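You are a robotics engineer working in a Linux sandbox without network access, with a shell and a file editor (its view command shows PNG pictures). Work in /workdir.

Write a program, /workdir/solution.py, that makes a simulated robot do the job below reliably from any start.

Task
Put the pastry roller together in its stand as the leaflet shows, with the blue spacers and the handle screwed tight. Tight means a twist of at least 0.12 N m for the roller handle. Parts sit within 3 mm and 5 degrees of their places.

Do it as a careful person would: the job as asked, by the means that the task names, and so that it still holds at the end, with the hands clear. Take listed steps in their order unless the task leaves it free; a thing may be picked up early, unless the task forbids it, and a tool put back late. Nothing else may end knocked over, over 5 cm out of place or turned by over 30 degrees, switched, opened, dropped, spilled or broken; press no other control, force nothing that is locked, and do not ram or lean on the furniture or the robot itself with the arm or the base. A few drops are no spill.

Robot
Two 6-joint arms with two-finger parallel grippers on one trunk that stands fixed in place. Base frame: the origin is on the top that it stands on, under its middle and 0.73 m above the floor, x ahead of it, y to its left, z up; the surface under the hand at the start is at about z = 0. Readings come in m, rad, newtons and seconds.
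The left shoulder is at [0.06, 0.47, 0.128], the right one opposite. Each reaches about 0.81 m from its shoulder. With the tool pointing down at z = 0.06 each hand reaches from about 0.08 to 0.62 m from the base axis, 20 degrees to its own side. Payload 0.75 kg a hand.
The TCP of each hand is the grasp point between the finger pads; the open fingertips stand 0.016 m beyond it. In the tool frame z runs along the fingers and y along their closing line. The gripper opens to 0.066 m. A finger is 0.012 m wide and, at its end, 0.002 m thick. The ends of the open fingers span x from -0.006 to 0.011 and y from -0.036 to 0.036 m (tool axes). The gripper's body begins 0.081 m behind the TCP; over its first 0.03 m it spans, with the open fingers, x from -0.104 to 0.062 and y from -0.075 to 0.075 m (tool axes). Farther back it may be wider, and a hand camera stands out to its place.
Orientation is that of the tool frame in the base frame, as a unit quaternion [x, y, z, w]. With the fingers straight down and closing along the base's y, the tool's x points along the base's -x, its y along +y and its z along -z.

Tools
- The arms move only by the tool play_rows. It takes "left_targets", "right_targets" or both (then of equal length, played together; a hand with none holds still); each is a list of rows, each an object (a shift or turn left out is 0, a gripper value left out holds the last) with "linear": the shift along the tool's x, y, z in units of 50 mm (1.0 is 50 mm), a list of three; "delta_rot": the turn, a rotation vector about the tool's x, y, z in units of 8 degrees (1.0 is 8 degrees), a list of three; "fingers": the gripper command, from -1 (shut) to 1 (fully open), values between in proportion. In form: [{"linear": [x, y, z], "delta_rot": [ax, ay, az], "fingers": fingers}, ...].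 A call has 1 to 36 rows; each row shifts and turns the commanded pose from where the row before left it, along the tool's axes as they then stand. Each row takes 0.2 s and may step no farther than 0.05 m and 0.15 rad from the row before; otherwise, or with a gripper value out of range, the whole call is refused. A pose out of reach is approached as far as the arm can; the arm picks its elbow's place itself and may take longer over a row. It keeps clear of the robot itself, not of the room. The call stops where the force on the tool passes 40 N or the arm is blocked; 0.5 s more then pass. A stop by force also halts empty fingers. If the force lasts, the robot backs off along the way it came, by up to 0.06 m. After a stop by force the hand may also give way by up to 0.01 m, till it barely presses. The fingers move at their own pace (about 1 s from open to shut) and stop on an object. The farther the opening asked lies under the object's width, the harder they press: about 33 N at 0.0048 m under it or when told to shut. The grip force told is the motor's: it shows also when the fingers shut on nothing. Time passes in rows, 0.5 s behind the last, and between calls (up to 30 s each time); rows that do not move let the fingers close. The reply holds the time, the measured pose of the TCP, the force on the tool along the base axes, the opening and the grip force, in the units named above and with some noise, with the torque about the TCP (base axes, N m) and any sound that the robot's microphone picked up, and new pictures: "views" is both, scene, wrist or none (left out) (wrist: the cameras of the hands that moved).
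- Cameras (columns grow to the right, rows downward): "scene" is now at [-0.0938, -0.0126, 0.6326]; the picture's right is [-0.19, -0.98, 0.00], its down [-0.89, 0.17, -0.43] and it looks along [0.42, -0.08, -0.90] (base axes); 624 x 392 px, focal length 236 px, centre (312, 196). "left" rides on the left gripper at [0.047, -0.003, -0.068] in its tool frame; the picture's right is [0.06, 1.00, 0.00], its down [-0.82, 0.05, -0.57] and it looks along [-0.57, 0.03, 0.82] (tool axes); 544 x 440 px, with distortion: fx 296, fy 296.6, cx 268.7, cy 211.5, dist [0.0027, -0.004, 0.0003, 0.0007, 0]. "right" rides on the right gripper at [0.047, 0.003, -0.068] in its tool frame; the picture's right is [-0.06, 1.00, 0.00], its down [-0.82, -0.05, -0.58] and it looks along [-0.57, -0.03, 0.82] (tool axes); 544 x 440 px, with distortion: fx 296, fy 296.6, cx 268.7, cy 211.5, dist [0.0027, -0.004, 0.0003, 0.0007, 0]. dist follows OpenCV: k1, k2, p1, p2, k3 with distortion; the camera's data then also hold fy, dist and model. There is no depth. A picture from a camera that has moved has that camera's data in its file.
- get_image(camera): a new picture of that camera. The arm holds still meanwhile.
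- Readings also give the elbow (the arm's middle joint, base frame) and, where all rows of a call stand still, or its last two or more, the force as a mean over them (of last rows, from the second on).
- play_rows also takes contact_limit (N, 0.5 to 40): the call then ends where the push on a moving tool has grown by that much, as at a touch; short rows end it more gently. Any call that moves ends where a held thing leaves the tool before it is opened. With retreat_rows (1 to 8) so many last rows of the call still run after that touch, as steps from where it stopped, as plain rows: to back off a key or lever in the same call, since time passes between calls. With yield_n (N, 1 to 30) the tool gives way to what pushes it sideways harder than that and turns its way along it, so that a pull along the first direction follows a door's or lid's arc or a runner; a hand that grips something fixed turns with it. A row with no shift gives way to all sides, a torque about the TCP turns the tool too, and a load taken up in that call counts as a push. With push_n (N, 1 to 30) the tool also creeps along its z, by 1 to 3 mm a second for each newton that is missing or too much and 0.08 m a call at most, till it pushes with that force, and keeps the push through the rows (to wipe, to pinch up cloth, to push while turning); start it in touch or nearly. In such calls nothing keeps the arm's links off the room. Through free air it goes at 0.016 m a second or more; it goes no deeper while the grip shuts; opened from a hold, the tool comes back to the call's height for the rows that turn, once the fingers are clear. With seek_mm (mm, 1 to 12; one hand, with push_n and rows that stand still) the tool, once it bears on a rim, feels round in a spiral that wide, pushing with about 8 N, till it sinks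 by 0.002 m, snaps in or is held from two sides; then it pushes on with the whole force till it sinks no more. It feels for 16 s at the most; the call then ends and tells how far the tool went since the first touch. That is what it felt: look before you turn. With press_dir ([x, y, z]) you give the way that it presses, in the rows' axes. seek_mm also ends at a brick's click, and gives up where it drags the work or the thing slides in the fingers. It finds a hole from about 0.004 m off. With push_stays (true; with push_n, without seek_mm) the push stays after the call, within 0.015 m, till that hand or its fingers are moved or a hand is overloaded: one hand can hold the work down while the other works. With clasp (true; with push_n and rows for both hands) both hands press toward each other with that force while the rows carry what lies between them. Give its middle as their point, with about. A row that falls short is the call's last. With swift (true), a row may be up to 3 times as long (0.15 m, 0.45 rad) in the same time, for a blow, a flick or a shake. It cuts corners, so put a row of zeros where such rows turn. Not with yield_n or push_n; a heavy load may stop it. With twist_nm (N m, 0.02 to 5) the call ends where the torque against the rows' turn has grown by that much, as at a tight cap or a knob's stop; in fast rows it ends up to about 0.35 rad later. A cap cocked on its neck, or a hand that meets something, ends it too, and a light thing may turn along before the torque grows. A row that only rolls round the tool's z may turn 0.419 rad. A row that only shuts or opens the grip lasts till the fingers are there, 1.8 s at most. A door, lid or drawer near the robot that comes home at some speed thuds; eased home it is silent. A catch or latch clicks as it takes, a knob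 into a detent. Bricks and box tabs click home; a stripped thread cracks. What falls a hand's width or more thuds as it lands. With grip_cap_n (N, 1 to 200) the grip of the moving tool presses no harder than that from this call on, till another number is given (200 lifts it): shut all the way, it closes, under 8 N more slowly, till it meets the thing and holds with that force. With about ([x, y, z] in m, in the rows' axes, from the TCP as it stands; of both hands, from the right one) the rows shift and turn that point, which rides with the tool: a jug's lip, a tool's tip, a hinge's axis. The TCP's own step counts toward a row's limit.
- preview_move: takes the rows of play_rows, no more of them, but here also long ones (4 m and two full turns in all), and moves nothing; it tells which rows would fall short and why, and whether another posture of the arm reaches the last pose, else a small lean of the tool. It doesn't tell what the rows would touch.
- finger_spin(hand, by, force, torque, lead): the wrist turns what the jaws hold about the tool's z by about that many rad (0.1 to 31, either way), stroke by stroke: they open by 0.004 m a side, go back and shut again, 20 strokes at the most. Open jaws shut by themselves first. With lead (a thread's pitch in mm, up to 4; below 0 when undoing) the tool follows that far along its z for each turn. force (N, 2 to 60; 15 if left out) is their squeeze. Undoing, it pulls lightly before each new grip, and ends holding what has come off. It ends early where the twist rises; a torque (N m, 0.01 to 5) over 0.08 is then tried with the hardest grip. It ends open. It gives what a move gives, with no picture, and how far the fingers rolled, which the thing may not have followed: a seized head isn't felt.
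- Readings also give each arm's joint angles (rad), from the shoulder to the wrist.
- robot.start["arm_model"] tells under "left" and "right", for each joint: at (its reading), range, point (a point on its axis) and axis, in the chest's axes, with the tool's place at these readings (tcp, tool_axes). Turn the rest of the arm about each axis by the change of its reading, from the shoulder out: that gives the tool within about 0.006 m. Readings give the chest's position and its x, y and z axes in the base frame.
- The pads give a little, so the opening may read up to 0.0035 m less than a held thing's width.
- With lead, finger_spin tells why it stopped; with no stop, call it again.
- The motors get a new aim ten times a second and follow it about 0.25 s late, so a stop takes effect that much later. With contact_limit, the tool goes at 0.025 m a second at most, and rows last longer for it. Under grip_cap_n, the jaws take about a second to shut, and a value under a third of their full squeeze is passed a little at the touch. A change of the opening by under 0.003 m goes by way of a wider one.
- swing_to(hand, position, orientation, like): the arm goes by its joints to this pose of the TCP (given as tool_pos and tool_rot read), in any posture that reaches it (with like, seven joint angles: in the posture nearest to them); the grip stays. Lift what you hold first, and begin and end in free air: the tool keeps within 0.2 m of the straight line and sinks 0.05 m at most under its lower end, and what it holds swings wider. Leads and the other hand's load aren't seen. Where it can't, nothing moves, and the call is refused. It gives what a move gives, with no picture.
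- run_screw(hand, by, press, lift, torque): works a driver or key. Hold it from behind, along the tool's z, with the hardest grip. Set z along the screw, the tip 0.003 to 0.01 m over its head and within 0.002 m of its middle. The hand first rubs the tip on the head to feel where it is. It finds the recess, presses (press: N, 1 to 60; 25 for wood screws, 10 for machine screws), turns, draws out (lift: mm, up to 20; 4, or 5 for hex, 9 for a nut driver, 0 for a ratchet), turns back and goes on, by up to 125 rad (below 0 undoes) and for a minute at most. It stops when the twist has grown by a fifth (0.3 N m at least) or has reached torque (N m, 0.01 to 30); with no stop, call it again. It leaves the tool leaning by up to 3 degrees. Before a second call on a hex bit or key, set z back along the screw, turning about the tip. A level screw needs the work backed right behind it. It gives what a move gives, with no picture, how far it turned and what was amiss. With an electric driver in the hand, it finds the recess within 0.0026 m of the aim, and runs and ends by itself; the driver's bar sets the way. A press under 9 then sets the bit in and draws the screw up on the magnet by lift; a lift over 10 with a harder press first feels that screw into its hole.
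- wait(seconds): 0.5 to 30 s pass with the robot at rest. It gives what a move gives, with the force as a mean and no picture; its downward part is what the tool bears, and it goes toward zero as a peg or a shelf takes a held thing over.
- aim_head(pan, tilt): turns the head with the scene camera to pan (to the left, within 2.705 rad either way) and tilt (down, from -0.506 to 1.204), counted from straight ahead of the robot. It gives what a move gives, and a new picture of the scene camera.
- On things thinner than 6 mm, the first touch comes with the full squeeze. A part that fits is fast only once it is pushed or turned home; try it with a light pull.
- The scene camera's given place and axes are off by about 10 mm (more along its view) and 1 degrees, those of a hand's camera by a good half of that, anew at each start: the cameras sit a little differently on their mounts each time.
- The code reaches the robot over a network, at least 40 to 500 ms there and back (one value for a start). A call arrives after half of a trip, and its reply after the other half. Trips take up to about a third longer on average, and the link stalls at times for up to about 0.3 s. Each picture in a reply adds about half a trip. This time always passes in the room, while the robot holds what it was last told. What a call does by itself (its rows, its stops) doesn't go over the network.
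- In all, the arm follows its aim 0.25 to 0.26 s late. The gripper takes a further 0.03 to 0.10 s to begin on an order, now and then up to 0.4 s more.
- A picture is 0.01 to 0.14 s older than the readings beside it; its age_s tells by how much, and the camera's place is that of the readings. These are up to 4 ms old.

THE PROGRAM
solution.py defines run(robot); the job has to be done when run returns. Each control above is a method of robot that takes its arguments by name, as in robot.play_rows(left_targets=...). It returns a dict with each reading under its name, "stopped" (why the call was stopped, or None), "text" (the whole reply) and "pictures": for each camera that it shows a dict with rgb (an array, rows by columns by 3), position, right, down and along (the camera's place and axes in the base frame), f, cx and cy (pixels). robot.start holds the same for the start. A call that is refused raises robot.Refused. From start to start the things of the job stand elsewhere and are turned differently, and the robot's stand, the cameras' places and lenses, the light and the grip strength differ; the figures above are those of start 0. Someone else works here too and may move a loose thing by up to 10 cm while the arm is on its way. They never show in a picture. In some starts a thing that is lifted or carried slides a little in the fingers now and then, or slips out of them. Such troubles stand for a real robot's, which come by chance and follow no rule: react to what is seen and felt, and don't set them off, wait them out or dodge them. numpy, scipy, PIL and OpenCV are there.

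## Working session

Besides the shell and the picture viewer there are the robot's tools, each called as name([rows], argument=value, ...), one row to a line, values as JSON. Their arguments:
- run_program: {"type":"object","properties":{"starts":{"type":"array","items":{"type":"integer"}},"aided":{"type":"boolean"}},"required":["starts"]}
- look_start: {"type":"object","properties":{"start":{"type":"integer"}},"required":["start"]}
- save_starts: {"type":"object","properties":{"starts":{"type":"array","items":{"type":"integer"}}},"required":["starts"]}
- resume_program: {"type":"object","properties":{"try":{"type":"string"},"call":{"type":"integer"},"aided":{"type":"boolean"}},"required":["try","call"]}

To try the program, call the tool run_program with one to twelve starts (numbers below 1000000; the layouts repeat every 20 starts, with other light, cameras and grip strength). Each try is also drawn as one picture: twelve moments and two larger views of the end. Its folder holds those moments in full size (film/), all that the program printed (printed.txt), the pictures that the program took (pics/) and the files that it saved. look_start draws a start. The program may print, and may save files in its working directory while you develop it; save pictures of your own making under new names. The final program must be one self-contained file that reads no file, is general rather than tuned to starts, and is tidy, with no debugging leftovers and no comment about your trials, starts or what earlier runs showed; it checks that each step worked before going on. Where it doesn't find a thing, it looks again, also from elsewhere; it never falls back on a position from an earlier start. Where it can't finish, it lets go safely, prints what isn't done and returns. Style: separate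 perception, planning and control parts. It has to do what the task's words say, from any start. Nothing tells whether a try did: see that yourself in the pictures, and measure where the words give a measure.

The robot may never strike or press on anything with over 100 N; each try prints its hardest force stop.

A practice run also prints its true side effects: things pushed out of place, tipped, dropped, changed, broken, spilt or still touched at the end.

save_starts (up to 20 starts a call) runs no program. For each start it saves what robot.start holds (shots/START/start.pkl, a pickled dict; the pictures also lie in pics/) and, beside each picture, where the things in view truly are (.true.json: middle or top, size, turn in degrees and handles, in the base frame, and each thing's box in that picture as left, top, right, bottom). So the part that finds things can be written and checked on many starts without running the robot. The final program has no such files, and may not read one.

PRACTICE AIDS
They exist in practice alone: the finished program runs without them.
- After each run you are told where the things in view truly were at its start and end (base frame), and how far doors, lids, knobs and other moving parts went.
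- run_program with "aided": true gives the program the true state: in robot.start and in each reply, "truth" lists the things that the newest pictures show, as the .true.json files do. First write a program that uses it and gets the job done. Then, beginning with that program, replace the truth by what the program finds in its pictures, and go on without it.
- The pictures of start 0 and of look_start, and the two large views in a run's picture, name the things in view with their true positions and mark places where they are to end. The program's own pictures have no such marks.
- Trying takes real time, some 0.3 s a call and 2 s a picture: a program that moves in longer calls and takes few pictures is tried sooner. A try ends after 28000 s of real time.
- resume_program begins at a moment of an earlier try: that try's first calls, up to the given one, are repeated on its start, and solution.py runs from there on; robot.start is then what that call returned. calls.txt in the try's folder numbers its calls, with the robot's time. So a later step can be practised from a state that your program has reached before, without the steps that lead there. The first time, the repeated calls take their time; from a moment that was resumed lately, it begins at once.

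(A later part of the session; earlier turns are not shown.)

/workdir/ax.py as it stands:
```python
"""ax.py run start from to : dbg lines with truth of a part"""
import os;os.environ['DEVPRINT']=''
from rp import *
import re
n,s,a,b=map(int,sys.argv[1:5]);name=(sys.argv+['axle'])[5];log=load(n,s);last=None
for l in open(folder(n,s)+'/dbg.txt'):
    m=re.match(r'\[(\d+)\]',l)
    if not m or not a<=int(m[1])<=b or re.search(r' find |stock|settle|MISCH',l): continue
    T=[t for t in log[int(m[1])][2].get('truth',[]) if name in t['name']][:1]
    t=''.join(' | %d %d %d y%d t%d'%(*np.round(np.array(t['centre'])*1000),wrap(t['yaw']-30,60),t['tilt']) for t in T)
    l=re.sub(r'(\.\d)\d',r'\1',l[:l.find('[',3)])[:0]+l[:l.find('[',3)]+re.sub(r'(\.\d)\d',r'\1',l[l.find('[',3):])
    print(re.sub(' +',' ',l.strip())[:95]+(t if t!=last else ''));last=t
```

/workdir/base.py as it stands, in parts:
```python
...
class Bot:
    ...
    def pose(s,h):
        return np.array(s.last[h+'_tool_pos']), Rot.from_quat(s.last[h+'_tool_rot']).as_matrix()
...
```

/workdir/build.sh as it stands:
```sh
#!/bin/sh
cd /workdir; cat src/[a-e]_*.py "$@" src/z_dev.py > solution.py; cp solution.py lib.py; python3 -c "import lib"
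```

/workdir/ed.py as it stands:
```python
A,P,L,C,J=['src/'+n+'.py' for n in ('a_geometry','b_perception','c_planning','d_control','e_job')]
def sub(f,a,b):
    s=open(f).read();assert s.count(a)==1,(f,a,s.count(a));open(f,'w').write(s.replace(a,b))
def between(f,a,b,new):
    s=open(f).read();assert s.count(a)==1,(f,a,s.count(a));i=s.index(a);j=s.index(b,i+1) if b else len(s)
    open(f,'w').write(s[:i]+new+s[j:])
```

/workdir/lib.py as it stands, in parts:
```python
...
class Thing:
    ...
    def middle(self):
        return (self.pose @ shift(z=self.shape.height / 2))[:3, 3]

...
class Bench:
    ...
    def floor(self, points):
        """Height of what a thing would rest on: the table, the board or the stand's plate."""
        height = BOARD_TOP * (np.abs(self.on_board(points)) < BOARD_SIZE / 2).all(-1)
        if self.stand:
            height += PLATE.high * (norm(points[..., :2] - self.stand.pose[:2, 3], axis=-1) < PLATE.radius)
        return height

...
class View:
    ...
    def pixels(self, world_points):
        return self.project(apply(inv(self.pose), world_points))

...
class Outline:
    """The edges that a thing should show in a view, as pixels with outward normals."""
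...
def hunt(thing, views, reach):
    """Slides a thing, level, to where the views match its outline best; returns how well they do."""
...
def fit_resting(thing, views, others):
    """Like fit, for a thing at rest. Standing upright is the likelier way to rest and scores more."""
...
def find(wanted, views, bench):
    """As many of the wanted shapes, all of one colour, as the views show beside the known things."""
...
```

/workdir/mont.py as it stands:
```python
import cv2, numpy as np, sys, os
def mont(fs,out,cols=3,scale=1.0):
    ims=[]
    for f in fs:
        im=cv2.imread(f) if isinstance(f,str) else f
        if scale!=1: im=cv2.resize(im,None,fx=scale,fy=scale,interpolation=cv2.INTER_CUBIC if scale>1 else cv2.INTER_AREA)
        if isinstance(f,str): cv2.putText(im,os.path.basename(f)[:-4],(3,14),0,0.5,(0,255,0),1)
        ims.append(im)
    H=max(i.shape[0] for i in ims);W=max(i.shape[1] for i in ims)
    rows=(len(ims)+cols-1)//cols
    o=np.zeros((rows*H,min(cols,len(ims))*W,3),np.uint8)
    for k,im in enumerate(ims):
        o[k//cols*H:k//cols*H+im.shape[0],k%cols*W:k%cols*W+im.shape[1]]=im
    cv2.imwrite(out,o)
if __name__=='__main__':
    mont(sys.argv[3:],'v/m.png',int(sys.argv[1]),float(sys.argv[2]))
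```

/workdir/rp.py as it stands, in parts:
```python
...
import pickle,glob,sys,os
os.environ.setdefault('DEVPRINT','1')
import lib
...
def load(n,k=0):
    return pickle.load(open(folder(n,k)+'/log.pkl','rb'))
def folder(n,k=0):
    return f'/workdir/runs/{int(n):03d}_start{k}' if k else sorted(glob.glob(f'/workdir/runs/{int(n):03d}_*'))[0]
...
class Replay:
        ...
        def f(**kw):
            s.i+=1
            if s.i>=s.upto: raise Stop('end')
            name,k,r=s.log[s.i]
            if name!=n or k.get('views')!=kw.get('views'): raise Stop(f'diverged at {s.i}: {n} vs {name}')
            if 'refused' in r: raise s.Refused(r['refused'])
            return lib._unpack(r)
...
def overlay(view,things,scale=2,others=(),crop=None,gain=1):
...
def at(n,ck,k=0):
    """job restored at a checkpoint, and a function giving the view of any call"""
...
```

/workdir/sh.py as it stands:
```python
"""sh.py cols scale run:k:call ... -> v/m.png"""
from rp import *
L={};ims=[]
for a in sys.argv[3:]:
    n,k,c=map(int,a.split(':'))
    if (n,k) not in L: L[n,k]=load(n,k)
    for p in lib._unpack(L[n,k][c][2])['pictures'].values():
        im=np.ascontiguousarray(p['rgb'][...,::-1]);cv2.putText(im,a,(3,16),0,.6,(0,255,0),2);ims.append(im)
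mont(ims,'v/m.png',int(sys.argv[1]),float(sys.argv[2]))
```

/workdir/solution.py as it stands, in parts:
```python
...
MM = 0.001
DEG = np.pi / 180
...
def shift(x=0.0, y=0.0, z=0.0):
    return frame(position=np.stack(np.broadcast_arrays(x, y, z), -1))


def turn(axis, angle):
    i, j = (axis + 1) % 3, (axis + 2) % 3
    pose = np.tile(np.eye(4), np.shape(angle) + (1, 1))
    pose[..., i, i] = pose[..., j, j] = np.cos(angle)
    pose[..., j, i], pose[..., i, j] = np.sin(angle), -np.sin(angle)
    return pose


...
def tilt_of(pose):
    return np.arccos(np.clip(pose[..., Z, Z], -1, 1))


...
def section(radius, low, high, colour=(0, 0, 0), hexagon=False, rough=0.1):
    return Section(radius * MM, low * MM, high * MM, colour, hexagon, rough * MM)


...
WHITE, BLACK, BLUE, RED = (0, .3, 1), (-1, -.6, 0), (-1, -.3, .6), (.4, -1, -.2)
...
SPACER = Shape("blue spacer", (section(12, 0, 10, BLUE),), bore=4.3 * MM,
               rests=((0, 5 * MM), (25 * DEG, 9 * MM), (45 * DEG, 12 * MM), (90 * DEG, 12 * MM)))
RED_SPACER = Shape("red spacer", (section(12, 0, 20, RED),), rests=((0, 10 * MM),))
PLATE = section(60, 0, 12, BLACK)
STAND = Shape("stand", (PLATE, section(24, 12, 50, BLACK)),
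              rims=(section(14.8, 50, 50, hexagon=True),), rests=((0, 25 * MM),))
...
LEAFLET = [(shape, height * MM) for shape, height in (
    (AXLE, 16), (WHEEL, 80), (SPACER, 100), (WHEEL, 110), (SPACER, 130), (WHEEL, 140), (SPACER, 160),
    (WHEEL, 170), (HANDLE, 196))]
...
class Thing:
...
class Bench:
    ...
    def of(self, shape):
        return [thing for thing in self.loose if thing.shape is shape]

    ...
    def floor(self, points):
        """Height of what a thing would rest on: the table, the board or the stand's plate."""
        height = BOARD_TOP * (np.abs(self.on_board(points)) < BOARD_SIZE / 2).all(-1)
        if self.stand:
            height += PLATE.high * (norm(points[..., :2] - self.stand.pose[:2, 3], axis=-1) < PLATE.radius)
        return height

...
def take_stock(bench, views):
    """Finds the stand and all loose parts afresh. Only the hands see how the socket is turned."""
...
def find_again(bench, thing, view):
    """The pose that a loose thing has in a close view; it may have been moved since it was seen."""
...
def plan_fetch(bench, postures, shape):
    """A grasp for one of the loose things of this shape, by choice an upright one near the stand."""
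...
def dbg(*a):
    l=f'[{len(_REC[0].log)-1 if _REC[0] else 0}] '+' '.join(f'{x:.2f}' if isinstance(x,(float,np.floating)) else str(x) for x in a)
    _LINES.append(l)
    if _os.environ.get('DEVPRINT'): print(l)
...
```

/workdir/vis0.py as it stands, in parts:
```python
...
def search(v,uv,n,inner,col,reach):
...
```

run_program(starts=[125,132,137,133,123,136,130,134,138,122], aided=true)

```text
start 125: the program ran to its end; ended at 1681 s after 640 calls; force stops 0; side effects: none; picture: runs/024_start125/film.png
truly, at the start (base frame, m): roller axle middle [0.38, 0.05, 0.103], turned -70.0 degrees; fluted wheel middle [0.445, -0.034, 0.019], turned 90.0 degrees; blue spacer middle [0.244, 0.239, 0.014], turned -86.0 degrees; fluted wheel middle [0.192, -0.347, 0.019], turned -46.0 degrees; blue spacer middle [0.23, -0.03, 0.014], turned 161.0 degrees; fluted wheel middle [0.467, -0.161, 0.019], turned 103.0 degrees; blue spacer middle [0.206, 0.048, 0.014], turned 179.0 degrees; fluted wheel middle [0.435, -0.413, 0.019], turned -101.0 degrees; roller handle middle [0.379, -0.225, 0.041], turned -6.0 degrees; red spacer middle [0.29, 0.083, 0.019], turned -90.0 degrees; red spacer middle [0.41, 0.145, 0.019], turned -90.0 degrees; red spacer middle [0.32, 0.2, 0.019], turned -90.0 degrees; roller stand middle [0.33, -0.1, 0.034], turned -90.0 degrees; roller board middle [0.35, -0.1, 0.02], turned -90.0 degrees; roller leaflet middle [0.62, -0.1, 0.133], turned -90.0 degrees
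truly, at the end (base frame, m): roller axle middle [0.331, -0.1, 0.119], turned -155.0 degrees; fluted wheel middle [0.331, -0.1, 0.099], turned -22.0 degrees; fluted wheel middle [0.331, -0.1, 0.159], turned 50.0 degrees; fluted wheel middle [0.331, -0.1, 0.129], turned 94.0 degrees; fluted wheel middle [0.331, -0.1, 0.189], turned -8.0 degrees; roller handle middle [0.331, -0.1, 0.232], turned 177.0 degrees; red spacer middle [0.321, 0.2, 0.019], turned -90.0 degrees
Trying again, as dropped axle.
Trying again, as dropped wheel.
Trying again, as dropped blue spacer.
Trying again, as dropped handle.
Trying again, as the handle is not in its place.
Trying again, as the handle turns on without getting tight.
Trying again, as the handle is not in its place.
The pastry roller is put together, and its handle is tight.
real 3277 cpu 174 mem 262

start 132: the program ran to its end; ended at 1153 s after 432 calls; force stops 0; side effects: none; picture: runs/024_start132/film.png
truly, at the start (base frame, m): roller axle middle [0.33, 0.05, 0.103], turned -70.0 degrees; fluted wheel middle [0.192, -0.215, 0.019], turned -22.0 degrees; blue spacer middle [0.316, 0.097, 0.014], turned 102.0 degrees; fluted wheel middle [0.308, -0.374, 0.019], turned -78.0 degrees; blue spacer middle [0.177, -0.004, 0.014], turned -178.0 degrees; fluted wheel middle [0.395, -0.338, 0.019], turned -127.0 degrees; blue spacer middle [0.183, 0.205, 0.014], turned 2.0 degrees; fluted wheel middle [0.397, -0.13, 0.019], turned -168.0 degrees; roller handle middle [0.259, -0.44, 0.041], turned 123.0 degrees; roller stand middle [0.28, -0.1, 0.034], turned -90.0 degrees; roller board middle [0.3, -0.1, 0.02], turned -90.0 degrees; red spacer middle [0.24, 0.083, 0.019], turned -90.0 degrees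; red spacer middle [0.36, 0.145, 0.019], turned -90.0 degrees; red spacer middle [0.27, 0.2, 0.019], turned -90.0 degrees; roller leaflet middle [0.576, -0.105, 0.133], turned -90.0 degrees
truly, at the end (base frame, m): roller axle middle [0.28, -0.1, 0.119], turned 25.0 degrees; fluted wheel middle [0.28, -0.1, 0.129], turned -7.0 degrees; fluted wheel middle [0.28, -0.1, 0.189], turned 175.0 degrees; fluted wheel middle [0.28, -0.1, 0.159], turned -166.0 degrees; blue spacer middle [0.28, -0.1, 0.174], turned 139.0 degrees; fluted wheel middle [0.28, -0.1, 0.099], turned 129.0 degrees; roller handle middle [0.28, -0.1, 0.232], turned 95.0 degrees; red spacer middle [0.27, 0.2, 0.019], turned -90.0 degrees; red spacer middle [0.36, 0.145, 0.019], turned -90.0 degrees
Trying again, as dropped axle.
Trying again, as dropped wheel.
Trying again, as dropped blue spacer.
Trying again, as dropped handle.
The pastry roller is put together, and its handle is tight.
real 2273 cpu 141 mem 265

start 137: the program ran to its end; ended at 1027 s after 423 calls; force stops 0; side effects: none; picture: runs/024_start137/film.png
truly, at the start (base frame, m): roller axle middle [0.33, 0.1, 0.103], turned -70.0 degrees; fluted wheel middle [0.397, -0.069, 0.019], turned -120.0 degrees; blue spacer middle [0.17, 0.245, 0.014], turned 73.0 degrees; fluted wheel middle [0.182, -0.371, 0.019], turned -163.0 degrees; blue spacer middle [0.319, 0.054, 0.014], turned 66.0 degrees; fluted wheel middle [0.446, -0.323, 0.019], turned -120.0 degrees; blue spacer middle [0.39, 0.071, 0.014], turned 35.0 degrees; fluted wheel middle [0.159, -0.05, 0.019], turned -25.0 degrees; roller handle middle [0.442, -0.22, 0.041], turned 175.0 degrees; roller stand middle [0.28, -0.05, 0.034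], turned -90.0 degrees; roller board middle [0.3, -0.05, 0.02], turned -90.0 degrees; red spacer middle [0.36, 0.195, 0.019], turned -90.0 degrees; roller leaflet middle [0.57, -0.05, 0.133], turned -90.0 degrees; red spacer middle [0.24, 0.133, 0.019], turned -90.0 degrees; red spacer middle [0.27, 0.25, 0.019], turned -90.0 degrees
truly, at the end (base frame, m): roller axle middle [0.28, -0.05, 0.119], turned 25.0 degrees; fluted wheel middle [0.28, -0.05, 0.099], turned -163.0 degrees; blue spacer middle [0.28, -0.05, 0.174], turned 139.0 degrees; fluted wheel middle [0.279, -0.05, 0.189], turned -155.0 degrees; fluted wheel middle [0.279, -0.05, 0.159], turned -77.0 degrees; fluted wheel middle [0.28, -0.05, 0.129], turned -41.0 degrees; roller handle middle [0.28, -0.05, 0.232], turned 104.0 degrees; red spacer middle [0.27, 0.25, 0.019], turned -90.0 degrees; red spacer middle [0.36, 0.195, 0.019], turned -90.0 degrees; red spacer middle [0.178, 0.176, 0.019], turned -144.0 degrees
Trying again, as dropped axle.
Trying again, as dropped blue spacer.
Trying again, as dropped wheel.
Trying again, as dropped handle.
The pastry roller is put together, and its handle is tight.
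real 2159 cpu 129 mem 262

start 133: the program ran to its end; ended at 1141 s after 446 calls; force stops 0; side effects: none; picture: runs/024_start133/film.png
truly, at the start (base frame, m): roller axle middle [0.38, 0.15, 0.103], turned -70.0 degrees; fluted wheel middle [0.452, 0.05, 0.019], turned 9.0 degrees; blue spacer middle [0.216, -0.136, 0.014], turned -162.0 degrees; fluted wheel middle [0.467, -0.259, 0.019], turned 45.0 degrees; blue spacer middle [0.192, 0.119, 0.014], turned 149.0 degrees; fluted wheel middle [0.282, -0.271, 0.019], turned -155.0 degrees; blue spacer middle [0.425, 0.285, 0.014], turned 31.0 degrees; fluted wheel middle [0.468, -0.151, 0.019], turned 28.0 degrees; roller handle middle [0.379, -0.326, 0.041], turned -85.0 degrees; red spacer middle [0.29, 0.183, 0.019], turned -90.0 degrees; roller stand middle [0.33, 0.0, 0.034], turned -90.0 degrees; red spacer middle [0.41, 0.245, 0.019], turned -90.0 degrees; roller board middle [0.35, 0.0, 0.02], turned -90.0 degrees; red spacer middle [0.32, 0.3, 0.019], turned -90.0 degrees; roller leaflet middle [0.625, 0.019, 0.133], turned -90.0 degrees
truly, at the end (base frame, m): roller axle middle [0.331, 0.0, 0.119], turned 85.0 degrees; fluted wheel middle [0.33, 0.001, 0.099], turned 155.0 degrees; fluted wheel middle [0.33, 0.001, 0.189], turned 95.0 degrees; fluted wheel middle [0.33, 0.001, 0.159], turned -126.0 degrees; fluted wheel middle [0.33, 0.0, 0.129], turned 55.0 degrees; roller handle middle [0.331, 0.0, 0.232], turned 26.0 degrees; red spacer middle [0.321, 0.3, 0.019], turned -90.0 degrees; red spacer middle [0.411, 0.245, 0.019], turned -90.0 degrees; red spacer middle [0.291, 0.183, 0.019], turned -90.0 degrees
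Trying again, as dropped axle.
Trying again, as stopped in row 15 (left hand): the held thing left the tool; the commanded pose is now the measured one.
Trying again, as dropped wheel.
Trying again, as dropped blue spacer.
Trying again, as dropped handle.
The pastry roller is put together, and its handle is tight.
real 2359 cpu 206 mem 295

start 123: the program ran to its end; ended at 1692 s after 531 calls; force stops 0; side effects: roller wheel0 on the floor; picture: runs/024_start123/film.png
truly, at the start (base frame, m): roller axle middle [0.33, 0.1, 0.103], turned -70.0 degrees; fluted wheel middle [0.428, -0.229, 0.019], turned 83.0 degrees; blue spacer middle [0.239, 0.048, 0.014], turned -79.0 degrees; fluted wheel middle [0.15, -0.33, 0.019], turned 87.0 degrees; blue spacer middle [0.187, 0.246, 0.014], turned -127.0 degrees; fluted wheel middle [0.261, -0.332, 0.019], turned -177.0 degrees; blue spacer middle [0.415, -0.067, 0.014], turned 11.0 degrees; fluted wheel middle [0.359, -0.37, 0.019], turned 55.0 degrees; roller handle middle [0.143, -0.209, 0.041], turned 71.0 degrees; roller stand middle [0.28, -0.05, 0.034], turned -90.0 degrees; roller board middle [0.3, -0.05, 0.02], turned -90.0 degrees; red spacer middle [0.24, 0.133, 0.019], turned -90.0 degrees; roller leaflet middle [0.57, -0.05, 0.133], turned -90.0 degrees; red spacer middle [0.36, 0.195, 0.019], turned -90.0 degrees; red spacer middle [0.27, 0.25, 0.019], turned -90.0 degrees
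truly, at the end (base frame, m): roller axle middle [0.28, -0.05, 0.119], turned 30.0 degrees; fluted wheel middle [0.28, -0.05, 0.129], turned -72.0 degrees; blue spacer middle [0.28, -0.05, 0.174], turned -58.0 degrees; fluted wheel middle [0.28, -0.05, 0.099], turned -70.0 degrees; fluted wheel middle [0.28, -0.05, 0.159], turned -9.0 degrees; roller handle middle [0.143, -0.209, 0.041], turned 71.0 degrees; red spacer middle [0.27, 0.25, 0.019], turned -90.0 degrees; red spacer middle [0.36, 0.195, 0.019], turned -90.0 degrees; red spacer middle [0.24, 0.133, 0.019], turned -90.0 degrees
Trying again, as dropped axle.
Trying again, as the fingers did not get the axle.
Trying again, as stopped in row 7 (right hand): the held thing left the tool; the commanded pose is now the measured one.
Trying again, as dropped blue spacer.
Trying again, as dropped wheel.
Trying again, as no wheel is in sight.
Trying again, as no wheel is in sight.
Trying again, as no wheel is in sight.
Trying again, as no wheel is within reach.
Trying again, as no wheel is in sight.
Trying again, as no wheel is in sight.
Trying again, as no wheel is in sight.
Giving up, as no wheel is in sight. Not done: mounting the wheel, mounting the handle, tightening the handle.
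real 2807 cpu 398 mem 265

start 136: the program ran to its end; ended at 968 s after 419 calls; force stops 0; side effects: none; picture: runs/024_start136/film.png
truly, at the start (base frame, m): roller axle middle [0.38, 0.2, 0.103], turned -70.0 degrees; fluted wheel middle [0.324, -0.089, 0.019], turned 162.0 degrees; blue spacer middle [0.449, 0.249, 0.014], turned -40.0 degrees; fluted wheel middle [0.366, -0.209, 0.019], turned 24.0 degrees; blue spacer middle [0.225, 0.377, 0.014], turned 34.0 degrees; fluted wheel middle [0.457, 0.049, 0.019], turned -100.0 degrees; blue spacer middle [0.216, 0.119, 0.014], turned -74.0 degrees; fluted wheel middle [0.276, -0.283, 0.019], turned -58.0 degrees; roller handle middle [0.415, -0.12, 0.041], turned -12.0 degrees; red spacer middle [0.32, 0.35, 0.019], turned -90.0 degrees; red spacer middle [0.29, 0.233, 0.019], turned -90.0 degrees; red spacer middle [0.41, 0.295, 0.019], turned -90.0 degrees; blue tray middle [0.495, -0.78, 0.013], turned -90.0 degrees; roller stand middle [0.33, 0.05, 0.034], turned -90.0 degrees; roller board middle [0.35, 0.05, 0.02], turned -90.0 degrees
truly, at the end (base frame, m): roller axle middle [0.33, 0.05, 0.119], turned 86.0 degrees; fluted wheel middle [0.33, 0.05, 0.129], turned -163.0 degrees; fluted wheel middle [0.33, 0.05, 0.159], turned 89.0 degrees; fluted wheel middle [0.33, 0.05, 0.099], turned -117.0 degrees; fluted wheel middle [0.33, 0.05, 0.189], turned 10.0 degrees; roller handle middle [0.33, 0.05, 0.232], turned -34.0 degrees; red spacer middle [0.321, 0.35, 0.019], turned -90.0 degrees; red spacer middle [0.411, 0.295, 0.019], turned -90.0 degrees; red spacer middle [0.29, 0.233, 0.019], turned -90.0 degrees; blue tray middle [0.495, -0.78, 0.013], turned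 -90.0 degrees
Trying again, as dropped axle.
Trying again, as dropped blue spacer.
Trying again, as dropped wheel.
Trying again, as dropped handle.
The pastry roller is put together, and its handle is tight.
real 1835 cpu 117 mem 308

start 130: the program ran to its end; ended at 1122 s after 445 calls; force stops 0; side effects: none; picture: runs/024_start130/film.png
truly, at the start (base frame, m): roller axle middle [0.33, 0.2, 0.103], turned -70.0 degrees; fluted wheel middle [0.248, -0.13, 0.019], turned 150.0 degrees; blue spacer middle [0.26, 0.156, 0.014], turned 177.0 degrees; fluted wheel middle [0.391, -0.059, 0.019], turned -75.0 degrees; blue spacer middle [0.124, 0.282, 0.011], turned 120.0 degrees; fluted wheel middle [0.134, -0.158, 0.019], turned 45.0 degrees; blue spacer middle [0.238, 0.29, 0.014], turned 41.0 degrees; fluted wheel middle [0.399, -0.203, 0.019], turned 112.0 degrees; roller handle middle [0.327, -0.272, 0.041], turned -112.0 degrees; red spacer middle [0.27, 0.35, 0.019], turned -90.0 degrees; red spacer middle [0.36, 0.295, 0.019], turned -90.0 degrees; red spacer middle [0.24, 0.233, 0.019], turned -90.0 degrees; blue tray middle [0.445, -0.78, 0.013], turned -90.0 degrees; roller stand middle [0.28, 0.05, 0.034], turned -90.0 degrees; roller board middle [0.3, 0.05, 0.02], turned -90.0 degrees; roller leaflet middle [0.57, 0.05, 0.133], turned -90.0 degrees
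truly, at the end (base frame, m): roller axle middle [0.28, 0.05, 0.119], turned -95.0 degrees; fluted wheel middle [0.28, 0.05, 0.129], turned 35.0 degrees; fluted wheel middle [0.28, 0.05, 0.099], turned -106.0 degrees; fluted wheel middle [0.281, 0.05, 0.159], turned -109.0 degrees; fluted wheel middle [0.281, 0.05, 0.189], turned 178.0 degrees; roller handle middle [0.28, 0.05, 0.232], turned 154.0 degrees; red spacer middle [0.27, 0.35, 0.019], turned -90.0 degrees; red spacer middle [0.36, 0.295, 0.019], turned -90.0 degrees; red spacer middle [0.24, 0.233, 0.019], turned -90.0 degrees; blue tray middle [0.445, -0.78, 0.013], turned -90.0 degrees
Trying again, as dropped axle.
Trying again, as dropped blue spacer.
Trying again, as dropped wheel.
Trying again, as dropped handle.
The pastry roller is put together, and its handle is tight.
real 2168 cpu 156 mem 267

start 134: the program ran to its end; ended at 1696 s after 480 calls; force stops 0; side effects: none; picture: runs/024_start134/film.png
truly, at the start (base frame, m): roller axle middle [0.38, 0.05, 0.103], turned -70.0 degrees; fluted wheel middle [0.251, -0.424, 0.019], turned -128.0 degrees; blue spacer middle [0.185, 0.006, 0.014], turned 167.0 degrees; fluted wheel middle [0.127, -0.206, 0.01], turned 137.0 degrees; blue spacer middle [0.198, 0.131, 0.014], turned 1.0 degrees; fluted wheel middle [0.374, -0.437, 0.019], turned 88.0 degrees; blue spacer middle [0.224, 0.018, 0.014], turned -88.0 degrees; fluted wheel middle [0.371, -0.289, 0.019], turned -29.0 degrees; roller handle middle [0.476, -0.123, 0.041], turned -2.0 degrees; red spacer middle [0.32, 0.2, 0.019], turned -90.0 degrees; roller stand middle [0.33, -0.1, 0.034], turned -90.0 degrees; red spacer middle [0.29, 0.083, 0.019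], turned -90.0 degrees; red spacer middle [0.41, 0.145, 0.019], turned -90.0 degrees; roller board middle [0.35, -0.1, 0.02], turned -90.0 degrees; roller leaflet middle [0.62, -0.1, 0.133], turned -90.0 degrees
truly, at the end (base frame, m): roller axle middle [0.33, -0.1, 0.119], turned 90.0 degrees; fluted wheel middle [0.33, -0.101, 0.159], turned -16.0 degrees; blue spacer middle [0.299, -0.073, 0.03], turned 137.0 degrees; fluted wheel middle [0.329, -0.1, 0.129], turned 7.0 degrees; fluted wheel middle [0.374, -0.437, 0.019], turned 88.0 degrees; fluted wheel middle [0.329, -0.1, 0.099], turned -110.0 degrees; roller handle middle [0.476, -0.123, 0.041], turned -2.0 degrees; red spacer middle [0.32, 0.2, 0.019], turned -90.0 degrees; red spacer middle [0.41, 0.145, 0.019], turned -90.0 degrees
Trying again, as dropped axle.
Trying again, as dropped blue spacer.
Trying again, as no blue spacer is within reach.
Trying again, as no blue spacer is within reach.
Trying again, as no blue spacer is within reach.
Trying again, as no blue spacer is within reach.
Trying again, as the fingers did not get the blue spacer.
Trying again, as no blue spacer is within reach.
Trying again, as no blue spacer is within reach.
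Giving up, as no blue spacer is within reach. Not done: mounting the blue spacer, mounting the wheel, mounting the handle, tightening the handle.
real 2787 cpu 348 mem 261

start 138: the program ran to its end; ended at 1404 s after 490 calls; force stops 0; side effects: none; picture: runs/024_start138/film.png
truly, at the start (base frame, m): roller axle middle [0.33, 0.1, 0.103], turned -70.0 degrees; fluted wheel middle [0.225, -0.19, 0.019], turned -90.0 degrees; blue spacer middle [0.214, 0.245, 0.014], turned -127.0 degrees; fluted wheel middle [0.141, -0.21, 0.019], turned -143.0 degrees; blue spacer middle [0.137, -0.096, 0.014], turned -112.0 degrees; fluted wheel middle [0.227, -0.357, 0.019], turned -170.0 degrees; blue spacer middle [0.401, 0.178, 0.014], turned -112.0 degrees; fluted wheel middle [0.314, -0.183, 0.019], turned 9.0 degrees; roller handle middle [0.395, -0.2, 0.041], turned 165.0 degrees; red spacer middle [0.36, 0.195, 0.019], turned -90.0 degrees; roller stand middle [0.28, -0.05, 0.034], turned -90.0 degrees; red spacer middle [0.27, 0.25, 0.019], turned -90.0 degrees; roller board middle [0.3, -0.05, 0.02], turned -90.0 degrees; red spacer middle [0.24, 0.133, 0.019], turned -90.0 degrees; roller leaflet middle [0.57, -0.05, 0.133], turned -90.0 degrees
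truly, at the end (base frame, m): fluted wheel middle [0.28, -0.05, 0.129], turned -79.0 degrees; fluted wheel middle [0.28, -0.05, 0.159], turned -112.0 degrees; fluted wheel middle [0.28, -0.05, 0.189], turned 35.0 degrees; fluted wheel middle [0.28, -0.05, 0.099], turned 53.0 degrees; roller handle middle [0.28, -0.05, 0.232], turned 96.0 degrees; red spacer middle [0.27, 0.25, 0.019], turned -90.0 degrees; red spacer middle [0.36, 0.195, 0.019], turned -90.0 degrees; red spacer middle [0.24, 0.133, 0.019], turned -90.0 degrees
Trying again, as dropped axle.
Trying again, as the axle cannot be mounted as it is held.
Trying again, as dropped blue spacer.
Trying again, as dropped wheel.
Trying again, as dropped handle.
The pastry roller is put together, and its handle is tight.
real 2710 cpu 221 mem 261

start 122: the program ran to its end; ended at 994 s after 398 calls; force stops 0; side effects: none; picture: runs/024_start122/film.png
truly, at the start (base frame, m): roller axle middle [0.33, 0.2, 0.103], turned -70.0 degrees; fluted wheel middle [0.42, 0.061, 0.019], turned -75.0 degrees; blue spacer middle [0.141, -0.06, 0.014], turned -85.0 degrees; fluted wheel middle [0.135, -0.169, 0.019], turned 62.0 degrees; blue spacer middle [0.145, 0.001, 0.014], turned 77.0 degrees; fluted wheel middle [0.216, 0.165, 0.019], turned 78.0 degrees; blue spacer middle [0.395, 0.12, 0.014], turned 2.0 degrees; fluted wheel middle [0.346, -0.264, 0.019], turned -66.0 degrees; roller handle middle [0.428, -0.248, 0.041], turned 68.0 degrees; roller stand middle [0.28, 0.05, 0.034], turned -90.0 degrees; roller board middle [0.3, 0.05, 0.02], turned -90.0 degrees; red spacer middle [0.24, 0.233, 0.019], turned -90.0 degrees; red spacer middle [0.36, 0.295, 0.019], turned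 -90.0 degrees; roller leaflet middle [0.57, 0.05, 0.133], turned -90.0 degrees; red spacer middle [0.27, 0.35, 0.019], turned -90.0 degrees
truly, at the end (base frame, m): roller axle middle [0.28, 0.05, 0.119], turned -35.0 degrees; fluted wheel middle [0.28, 0.049, 0.129], turned -99.0 degrees; fluted wheel middle [0.28, 0.049, 0.159], turned 156.0 degrees; fluted wheel middle [0.28, 0.049, 0.099], turned 76.0 degrees; fluted wheel middle [0.28, 0.049, 0.189], turned -11.0 degrees; roller handle middle [0.28, 0.05, 0.232], turned 84.0 degrees; red spacer middle [0.27, 0.35, 0.019], turned -90.0 degrees; red spacer middle [0.36, 0.295, 0.019], turned -90.0 degrees; red spacer middle [0.24, 0.233, 0.019], turned -90.0 degrees; blue tray middle [0.445, -0.78, 0.013], turned -90.0 degrees
Trying again, as dropped axle.
Trying again, as dropped blue spacer.
Trying again, as dropped wheel.
Trying again, as dropped handle.
The pastry roller is put together, and its handle is tight.
real 2011 cpu 132 mem 263
```

```bash
cd /workdir && cp final_v1.py solution.py && export OMP_NUM_THREADS=1 && python3 - <<'E'
import os;os.environ['DEVPRINT']=''
from rp import *
import re
log=load(24,134);on=False;k=0
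for l in open(folder(24,134)+'/dbg.txt'):
    on|='DROPPED blue' in l
    if on and re.search('stock blue|SETBACK|fetch|again|other|gap',l):
        c=int(l[1:l.index(']')]);T=[(t['centre'],t['tilt']) for t in log[c][2].get('truth',[]) if 'blue sp' in t['name'] and t['centre'][2]<.06]
        k+=1
        if k<34: print(re.sub(' +',' ',l.strip())[:90],T if 'SETB' in l else '')
print([l for l in open(folder(24,134)+'/dbg.txt') if 'stock stand' in l][-1])
E
```

```text
[203] SETBACK dropped blue spacer [([0.293, -0.069, 0.03], 0), ([0.198, 0.131, 0.014], 0)]
[205] stock blue spacer [344.78 -86.4 114.39] 0.00 31.31 
[205] stock blue spacer [302.64 -50.2 32.12] 45.48 179.99 
[205] stock blue spacer [209.05 142.57 14. ] 0.00 0.00 
[223] stock blue spacer [344.81 -86.42 114.39] 0.00 31.31 
[223] stock blue spacer [208.49 142.54 14.11] 0.00 0.00 
[223] stock blue spacer [306.09 -50.71 34.73] 23.50 164.92 
[229] stock blue spacer [344.79 -86.44 114.39] 0.00 31.31 
[229] stock blue spacer [208.49 142.54 14.11] 0.00 0.00 
[229] stock blue spacer [306.09 -50.71 34.73] 23.50 164.92 
[229] fetch blue spacer right True [208.49 142.54 14.11] 0.00 tilt 29.00 44.00 [ 1.43 0.72 
[231] again blue spacer 0.85 [ 0.46 -0.22 -0.26 0. 0. 0. ] 
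[233] again blue spacer 0.95 [ 0. 0.18 -0.45 0. 0. 0. ] 
[235] gap 23.10 33.4 
[237] load 0.69 [-0.02 -0.23 -2.27 -1.87 -0.06 0. ] gap 23.10 
[239] load 0.81 [-0.01 -0.18 0.45 -0.75 -0.54 0. ] gap 23.10 
[241] load 0.72 [-0.34 -0.45 1.2 -3.03 2.9 0.07] gap 23.10 
[245] load 0.94 [ 0.24 0.9 -0.59 5.45 -1.59 -0.01] gap 22.70 
[248] load 0.63 [-0.25 -0.05 -1.2 0.04 0.47 -0.01] gap 22.70 
[250] load 0.57 [ 0.36 0.02 1.14 0.26 -1.24 0.03] gap 22.70 
[252] load 0.81 [ 0.66 0.65 -0.01 4.19 -3.56 -0.01] gap 22.70 
[262] fetch wheel right True [ 271.32 -411.86 19.14] 0.00 tilt 29.00 42.00 [ 0.71 -0.06 2. 
[264] again wheel 1.03 [0.12 0.38 0.44 0. 0. 0. ] 
[266] again wheel 0.97 [-0.26 -0.44 -0.13 0. 0. 0. ] 
[270] gap 20.00 32.6 
[272] load 0.90 [-0.01 0.03 0.74 0.28 -0.17 -0. ] gap 20.00 
[274] load 0.84 [-0. 0.11 0.85 -0.23 -0.22 -0. ] gap 20.00 
[276] load 0.81 [-0. -0.02 -0.31 -0.05 0.08 0. ] gap 20.00 
[289] fetch blue spacer right True [306.09 -50.71 34.73] 23.50 tilt 29.00 44.00 [ 1.43 0.4 
[291] again blue spacer 0.65 [ -3.61 3.73 -12.24 -3.69 5.03 0. ] 
[291] other 0.92 [ 1.28 4.33 -9.75 32.07 -10.62 -160.84] 
[291] SETBACK no blue spacer is within reach [([0.293, -0.069, 0.03], 0)]
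[294] stock blue spacer [344.87 -86.38 114.39] 0.00 31.31 
[479] stock stand [343.88 -84.62  34.39] 0.00 31.31
```

```bash
cd /workdir && export OMP_NUM_THREADS=1 && awk '/^\[294\]/{on=1} on' runs/024_start134/dbg.txt | grep "SETBACK\|fetch\|again\|other\|gap\|stock blue.* [0-9][0-9]\.[0-9 ]*\] " | sed 's/  */ /g' | cut -c1-100 | head -20; python3 sh.py 2 1.2 24:134:291 24:134:205 && echo ok
```

```text
[294] stock blue spacer [303.1 -49.3 32.58] 44.48 120.00
[306] stock blue spacer [309.53 -51.31 25.76] 0.00 0.00
[306] fetch blue spacer right True [309.53 -51.31 25.76] 0.00 tilt 29.00 44.00 [ 1.3 0.59 1.45 -0.58
[308] again blue spacer 0.64 [-1.24 -5.55 0.03 0. 0. 0. ]
[308] other 0.71 [ -3.08 -2.58 7.27 13.84 31.95 -43.85]
[308] SETBACK no blue spacer is within reach
[310] stock blue spacer [305.34 -50.37 28.71] 44.65 -120.01
[327] stock blue spacer [309.91 -51.54 25.99] 0.00 0.00
[327] fetch blue spacer right True [309.91 -51.54 25.99] 0.00 tilt 29.00 44.00 [ 1.29 0.59 1.45 -0.5
[330] again blue spacer 0.62 [-1.62 -4.98 0.07 0. 0. 0. ]
[330] other 0.70 [ -0.89 -2.06 7.1 34.41 26.14 -100.81]
[330] fetch blue spacer right False [308.22 -56.54 32.05] 37.58 tilt 48.00 44.00 [ 1.32 0.5 1.59 -0.
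[332] again blue spacer 0.56 [ 0.33 -1.5 -1.48 6.47 -1.74 -0. ]
[332] other 0.88 [ 6.31 0.71 -4.08 -34.41 -26.14 100.81]
[332] SETBACK no blue spacer is within reach
[334] stock blue spacer [301.57 -49.49 30.61] 42.94 -105.02
[351] stock blue spacer [304.34 -53.29 31.92] 21.24 -135.07
[357] stock blue spacer [301.57 -49.49 30.61] 42.94 -105.02
[357] fetch blue spacer right False [301.57 -49.49 30.61] 42.94 tilt 48.00 44.00 [ 1.34 0.48 1.65 -0
[359] again blue spacer 0.57 [4.62 9.24 1.94 5.91 4.65 0. ]
ok
```

View /workdir/v/m.png

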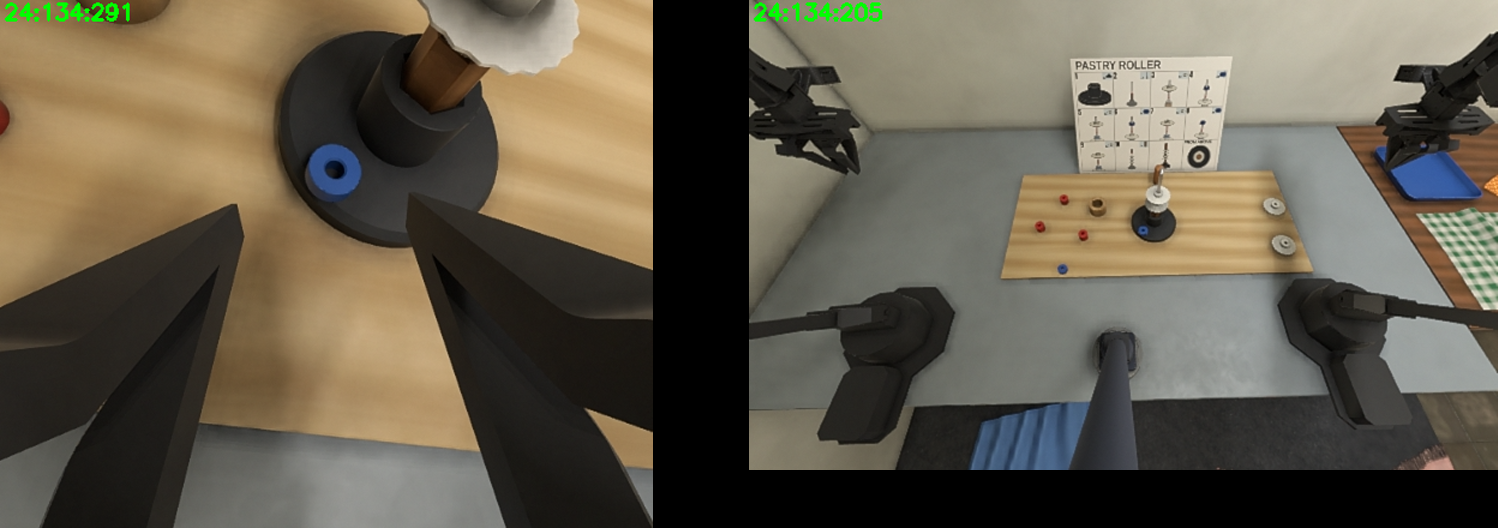

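```bash
cd /workdir && export OMP_NUM_THREADS=1 && python3 - <<'E'
from ed import *
sub(A,'PLATE = section(60, 0, 12, BLACK)\n','PLATE, PLATE_TOP = section(60, 0, 12, BLACK), 16 * MM  # it rises from its rim\n')
sub(A,'height += PLATE.high *','height += PLATE_TOP *')
E
./build.sh >/dev/null; cp final_v1.py solution.py; python3 - <<'E'
import os;os.environ['DEVPRINT']=''
from rp import *
cks=sorted(int(f.split('_')[-1][:-4]) for f in glob.glob(folder(24,134)+'/ck_*'))
job,view,log=at(24,289,134);b=job.bench
for h in (294,310,334):
    take_stock(b,[view(h)]);t=b.of(SPACER)[0];print(t.middle*1000,tilt_of(t.pose)/DEG)
for c in (291,308,330,332):
    t.pose=find_again(b,t,view(c));print(lib._LINES[-1])
b.built+= [Thing(s,b.stand.pose@shift(z=h)) for s,h in LEAFLET[len(b.built):6]]
for r in (37,45,55):
  out=''
  for a in range(0,360,30):
    t.pose=shift(*b.stand.pose[:3,3])@turn(Z,a*DEG)@shift(r*MM,0,.016)
    try: g=plan_fetch(b,{a.linkage:a.q for a in job.arms},SPACER);out+='F' if g.final else 'n'
    except Setback: out+='-'
  print(r,out)
E
python3 ax.py 24 125 400 640 handle | grep -v "stand \|^.* load " | awk '/DROPPED handle/{on=1} on' | cut -c1-120 | grep -v "in place handle 0.[0-4]" | head -70
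```

```text
[300.63 -49.13  36.6 ] 44.137041741601905
[297.86 -50.49  38.24] 43.73575338260967
[296.46 -55.6   35.54] 89.98942867087905
[289] other 0.69 [   1.54  -11.69   12.92 -102.11   -0.93    1.23]
[289] other 0.64 [   8.78   -0.86    3.92  107.66  -31.05 -110.23]
[289] other 0.67 [ -1.41   1.39   4.96  12.08  33.53 -42.82]
[289] other 0.67 [  4.8   -0.23  -3.01 -12.08 -33.53  42.82]
37 nnFFFFFFnFFF
45 FFFFFFFFFFFF
55 FFFFFFFFFFFF
```

```bash
cd /workdir && export OMP_NUM_THREADS=1 && python3 - <<'E'
import os;os.environ['DEVPRINT']=''
from rp import *
job,view,log=at(24,289,134);b=job.bench;ims=[]
for c in (294,291,308,332):
  v=view(c)
  for z in (.0254,):
    t=Thing(SPACER,shift(.307,-.054,z));hunt(t,[v],.005);s=fit_resting(t,[v],[]);print(c,s,t.middle*1000,b.floor(t.middle))
    p=v.pixels(t.middle[None])[0];w=int(Outline(v,t).scale*.045);ims.append(cv2.resize(overlay(v,[t],300/w,crop=(*p,w,w),gain=1.5),(300,300)))
  n=len(lib._LINES);t=find([SPACER],[v],replace(b,loose=[]))[0];print(lib._LINES[n:]);ims.append(cv2.resize(overlay(v,[t],300/w,crop=(*p,w,w),gain=1.5),(300,300)))
mont(ims,'v/m.png',4,1)
E
awk '/DROPPED handle/{on=1} on' runs/024_start125/dbg.txt | grep "SETB\|fetch\|stroke\|tighten\|in place\|CHECK" | sed 's/  */ /g' | cut -c1-75 | head -48
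```

```text
294 0.75 [303.55 -49.57  30.4 ] 0.025
['[289]  find blue spacer [318. -56.] [0.75 0.7  0.66 0.66 0.75 0.57 0.57 0.66 0.66 0.63] 1', '[289]  find blue spacer [-100.  236.] [0.15 0.22 0.13 0.18 0.28 0.09 0.09 0.28 0.32 0.28] 1']
291 0.6575342465753424 [307.17 -55.36  30.48] 0.025
['[289]  find blue spacer [320. -60.] [0.62 0.44 0.6  0.59 0.53 0.61 0.56 0.67 0.72] 1', '[289]  find blue spacer [ 184. -134.] [0.14 0.16 0.12 0.14 0.15 0.11 0.15 0.36 0.39 0.19] 1']
308 0.4235294117647059 [308.81 -57.01  30.38] 0.025
['[289]  find blue spacer [316. -58.] [0.67 0.52 0.48 0.59 0.6  0.51 0.66 0.37 0.4  0.38] 1', '[289]  find blue spacer [ 194. -136.] [0.15 0.35 0.26 0.21 0.57 0.35 0.26 0.35 0.35 0.35] 1']
332 0.6951219512195121 [307.13 -55.63  30.43] 0.025
['[289]  find blue spacer [320. -52.] [0.67 0.52 0.47 0.57 0.42 0.56 0.62 0.54 0.53] 1', '[289]  find blue spacer [330. 278.] [0.25 0.35 0.   0.26 0.   0.   0.   0.   0.04] 1']
[375] SETBACK dropped handle
[384] fetch handle right True [ 463.25 -167.15 22.11] 91.41 tilt 70.00 44.0
[390] fetch handle right True [ 472.68 -171.23 21.8 ] 89.14 tilt -85.00 44.
[426] in place handle 0.96 [ -0.37 1.23 5.17 0.03 -0.17 -10.17] 0.00
[426] CHECKPOINT add_part 9 real 2154 t 1024
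[428] in place handle 0.46 [-1.94 -2.09 -0.73 -0.16 -0.01 -9.65] 0.66
[434] in place handle 0.42 [ 0.51 0.01 0.99 -0. -0.01 -20.16] 0.00
[434] in place handle 0.47 [-1.15 -0.88 -2.8 -0.62 -0.47 -2.45] 0.66
[434] in place handle 0.40 [ 0.75 -0.58 -0.44 0.08 0.58 2.4 ] 1.00
[434] SETBACK the handle is not in its place
[459] in place handle 0.41 [ -0.14 1.07 0.08 -1.14 0.58 -16.95] 1.00
[459] in place handle 0.70 [ 5.06 3.1 -1.31 0.11 -0.86 -16.07] 0.08
[461] in place handle 0.58 [-1.61 -1.55 -0.95 0.56 -0.52 9.79] 0.70
[464] in place handle 0.53 [-4.5 -1.65 3.09 -0.5 0.65 -2.02] 0.00
[469] stroke 0.75 0.06 23.60 [319.33 -97.72 232.92]
[471] stroke 1.50 -0.00 22.80 [319.23 -98. 231.53]
[473] stroke 2.25 -0.02 22.30 [319.93 -98.22 230.32]
[475] stroke 3.00 0.01 22.70 [319.32 -98.4 230.33]
[477] stroke 3.75 -0.00 22.50 [320.02 -98.81 229.02]
[479] stroke 3.93 0.04 22.40 [319.22 -99.11 229.13]
[481] stroke 4.26 -0.01 22.60 [319.12 -98.81 228.93]
[483] stroke 4.59 -0.00 22.60 [318.52 -99.31 228.75]
[485] stroke 4.93 -0.01 22.70 [319.03 -98.22 228.33]
[487] stroke 5.26 -0.01 22.40 [319.32 -98.72 229.63]
[490] SETBACK the handle turns on without getting tight
[511] in place handle 0.28 [ -0.98 2.46 -0.54 0.08 -0.25 -16.94] 0.00
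[517] in place handle 0.26 [ 2.25 -0.27 -0.8 -0.18 0.61 27.96] 0.40
[517] in place handle 0.23 [-0.5 1.89 1.32 -0.34 0.03 26.29] 0.00
[517] in place handle 0.25 [ 1.38 -0.05 0.46 -0.13 0.5 19.9 ] 0.55
[517] SETBACK the handle is not in its place
[551] in place handle 0.35 [ 3.67 -1.29 -0.94 0.01 -0.06 20.81] 0.00
[551] in place handle 0.29 [ -0.16 -0.07 -0.98 0.34 -1.02 -18.67] 0.15
[551] in place handle 0.28 [ 0.3 0.78 -0.53 -0.15 0.14 -0.02] 0.00
[551] fetch handle left True [311.82 43.66 21.89] 90.79 tilt -70.00 44.00 [
[590] in place handle 0.95 [ 1.48 -1.31 -0.08 -0.13 -0.12 -28.54] 0.00
[593] in place handle 0.76 [-2.69 -0.45 0.87 -0.54 0.75 -1.32] 0.00
[596] in place handle 0.85 [-0.01 0.24 -0.84 -0.74 1.03 0.35] 0.00
[602] stroke 0.75 0.04 24.10 [320.98 -98.93 234.11]
[604] stroke 1.50 0.01 23.80 [321.59 -98.78 233.81]
[606] stroke 2.25 0.04 23.90 [320.89 -98.23 232.61]
[608] stroke 3.00 0.04 23.70 [321.7 -98.58 232.41]
[610] stroke 3.75 0.00 23.80 [320.49 -97.92 231.61]
[612] stroke 3.93 0.03 23.80 [319. -98.55 231.52]
[615] stroke 3.97 0.02 43.80 [320.43 -99.99 230.32]
[616] in place handle 0.83 [ 0.52 -1.37 -0. -1.12 0.38 1.27] 0.00
[635] tighten 0.03 [0. 0. 0.13 0.15 0.22 0.21 0.22 0.23 0.25 0.25 0.24 0.38
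[639] in place handle 0.72 [-0.36 0.98 0.25 -0.05 0.82 43.28] 0.00
[639] CHECKPOINT screw_handle 9 real 3273 t 1676
```

View /workdir/v/m.png

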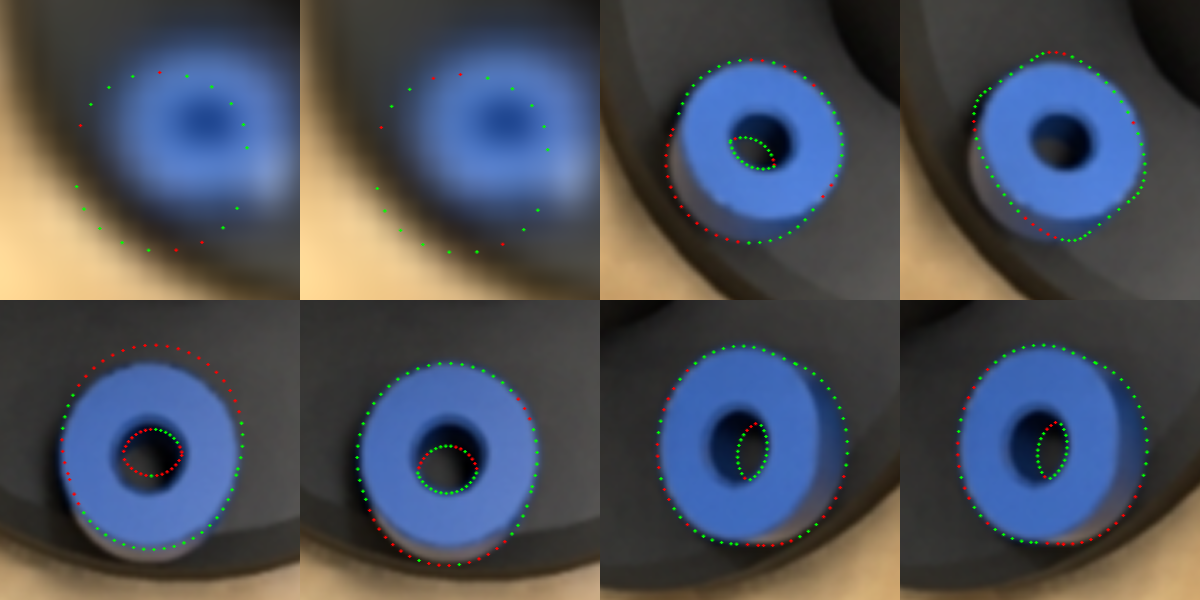

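```bash
cd /workdir && export OMP_NUM_THREADS=1 && python3 ax.py 24 125 398 466 handle | grep -v "stand " | cut -c1-110 | awk '!/in place/ || /\|/'; python3 ax.py 24 125 600 640 handle | grep '|' | cut -c1-130 | tail -3
```

```text
[407] gap 22.80 30.2 | 471 -166 21 y-26 t91
[409] load 0.52 [-1.4 0.9 1.6 0.0 -0.6 -0. ] gap 22.8 | 463 -161 64 y-24 t91
[411] load 0.62 [-0.1 -0. 1.3 0.3 1.3 0.4] gap 22.8 | 371 -70 245 y-10 t179
[413] load 0.56 [-0.0 0.0 -0.3 -0.0 -0. 0.0] gap 22.8 | 280 -99 253 y-9 t179
[413] tip 0.65 [-0.2 -0.7 0.1]
[415] load 0.63 [-0.4 0.3 -1.6 -0.9 -1.6 0.7] gap 22.8 | 334 -101 251 y-10 t179
[421] down 3.00 [ 0.1 0.1 -3.0 -0.0 0.0 -0.0] [-5.6 -3.8 5.6] | 330 -99 246 y-11 t180
[422] down 8.00 [ 0.0 -1.4 -3.0 -0.4 -0.1 -0.3] [ 0.9 -1.6 7.9] | 331 -98 246 y-11 t180
[423] down 13.00 [ 0.1 -0.4 -3.1 -1.6 -0.5 -0.0] [-2.6 -0.4 12.5] | 329 -100 245 y-11 t179
[426] in place handle 0.96 [ -0.3 1.2 5.1 0.0 -0.1 -10.1] 0.0 | 330 -99 246 y-11 t180
[426] CHECKPOINT add_part 9 real 2154 t 1024
[434] SETBACK the handle is not in its place
[615] stroke 3.97 0.02 43.80 [320.4 -99.9 230.3] | 331 -100 232 y-18 t0
[635] tighten 0.03 [0. 0. 0.1 0.1 0.2 0.2 0.2 0.2 0.2 0.2 0.2 0.3] 23.5 29.0 | 331 -100 232 y26 t0
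[639] in place handle 0.72 [-0.3 0.9 0.2 -0.0 0.8 43.2] 0.0 | 331 -100 232 y27 t0
```

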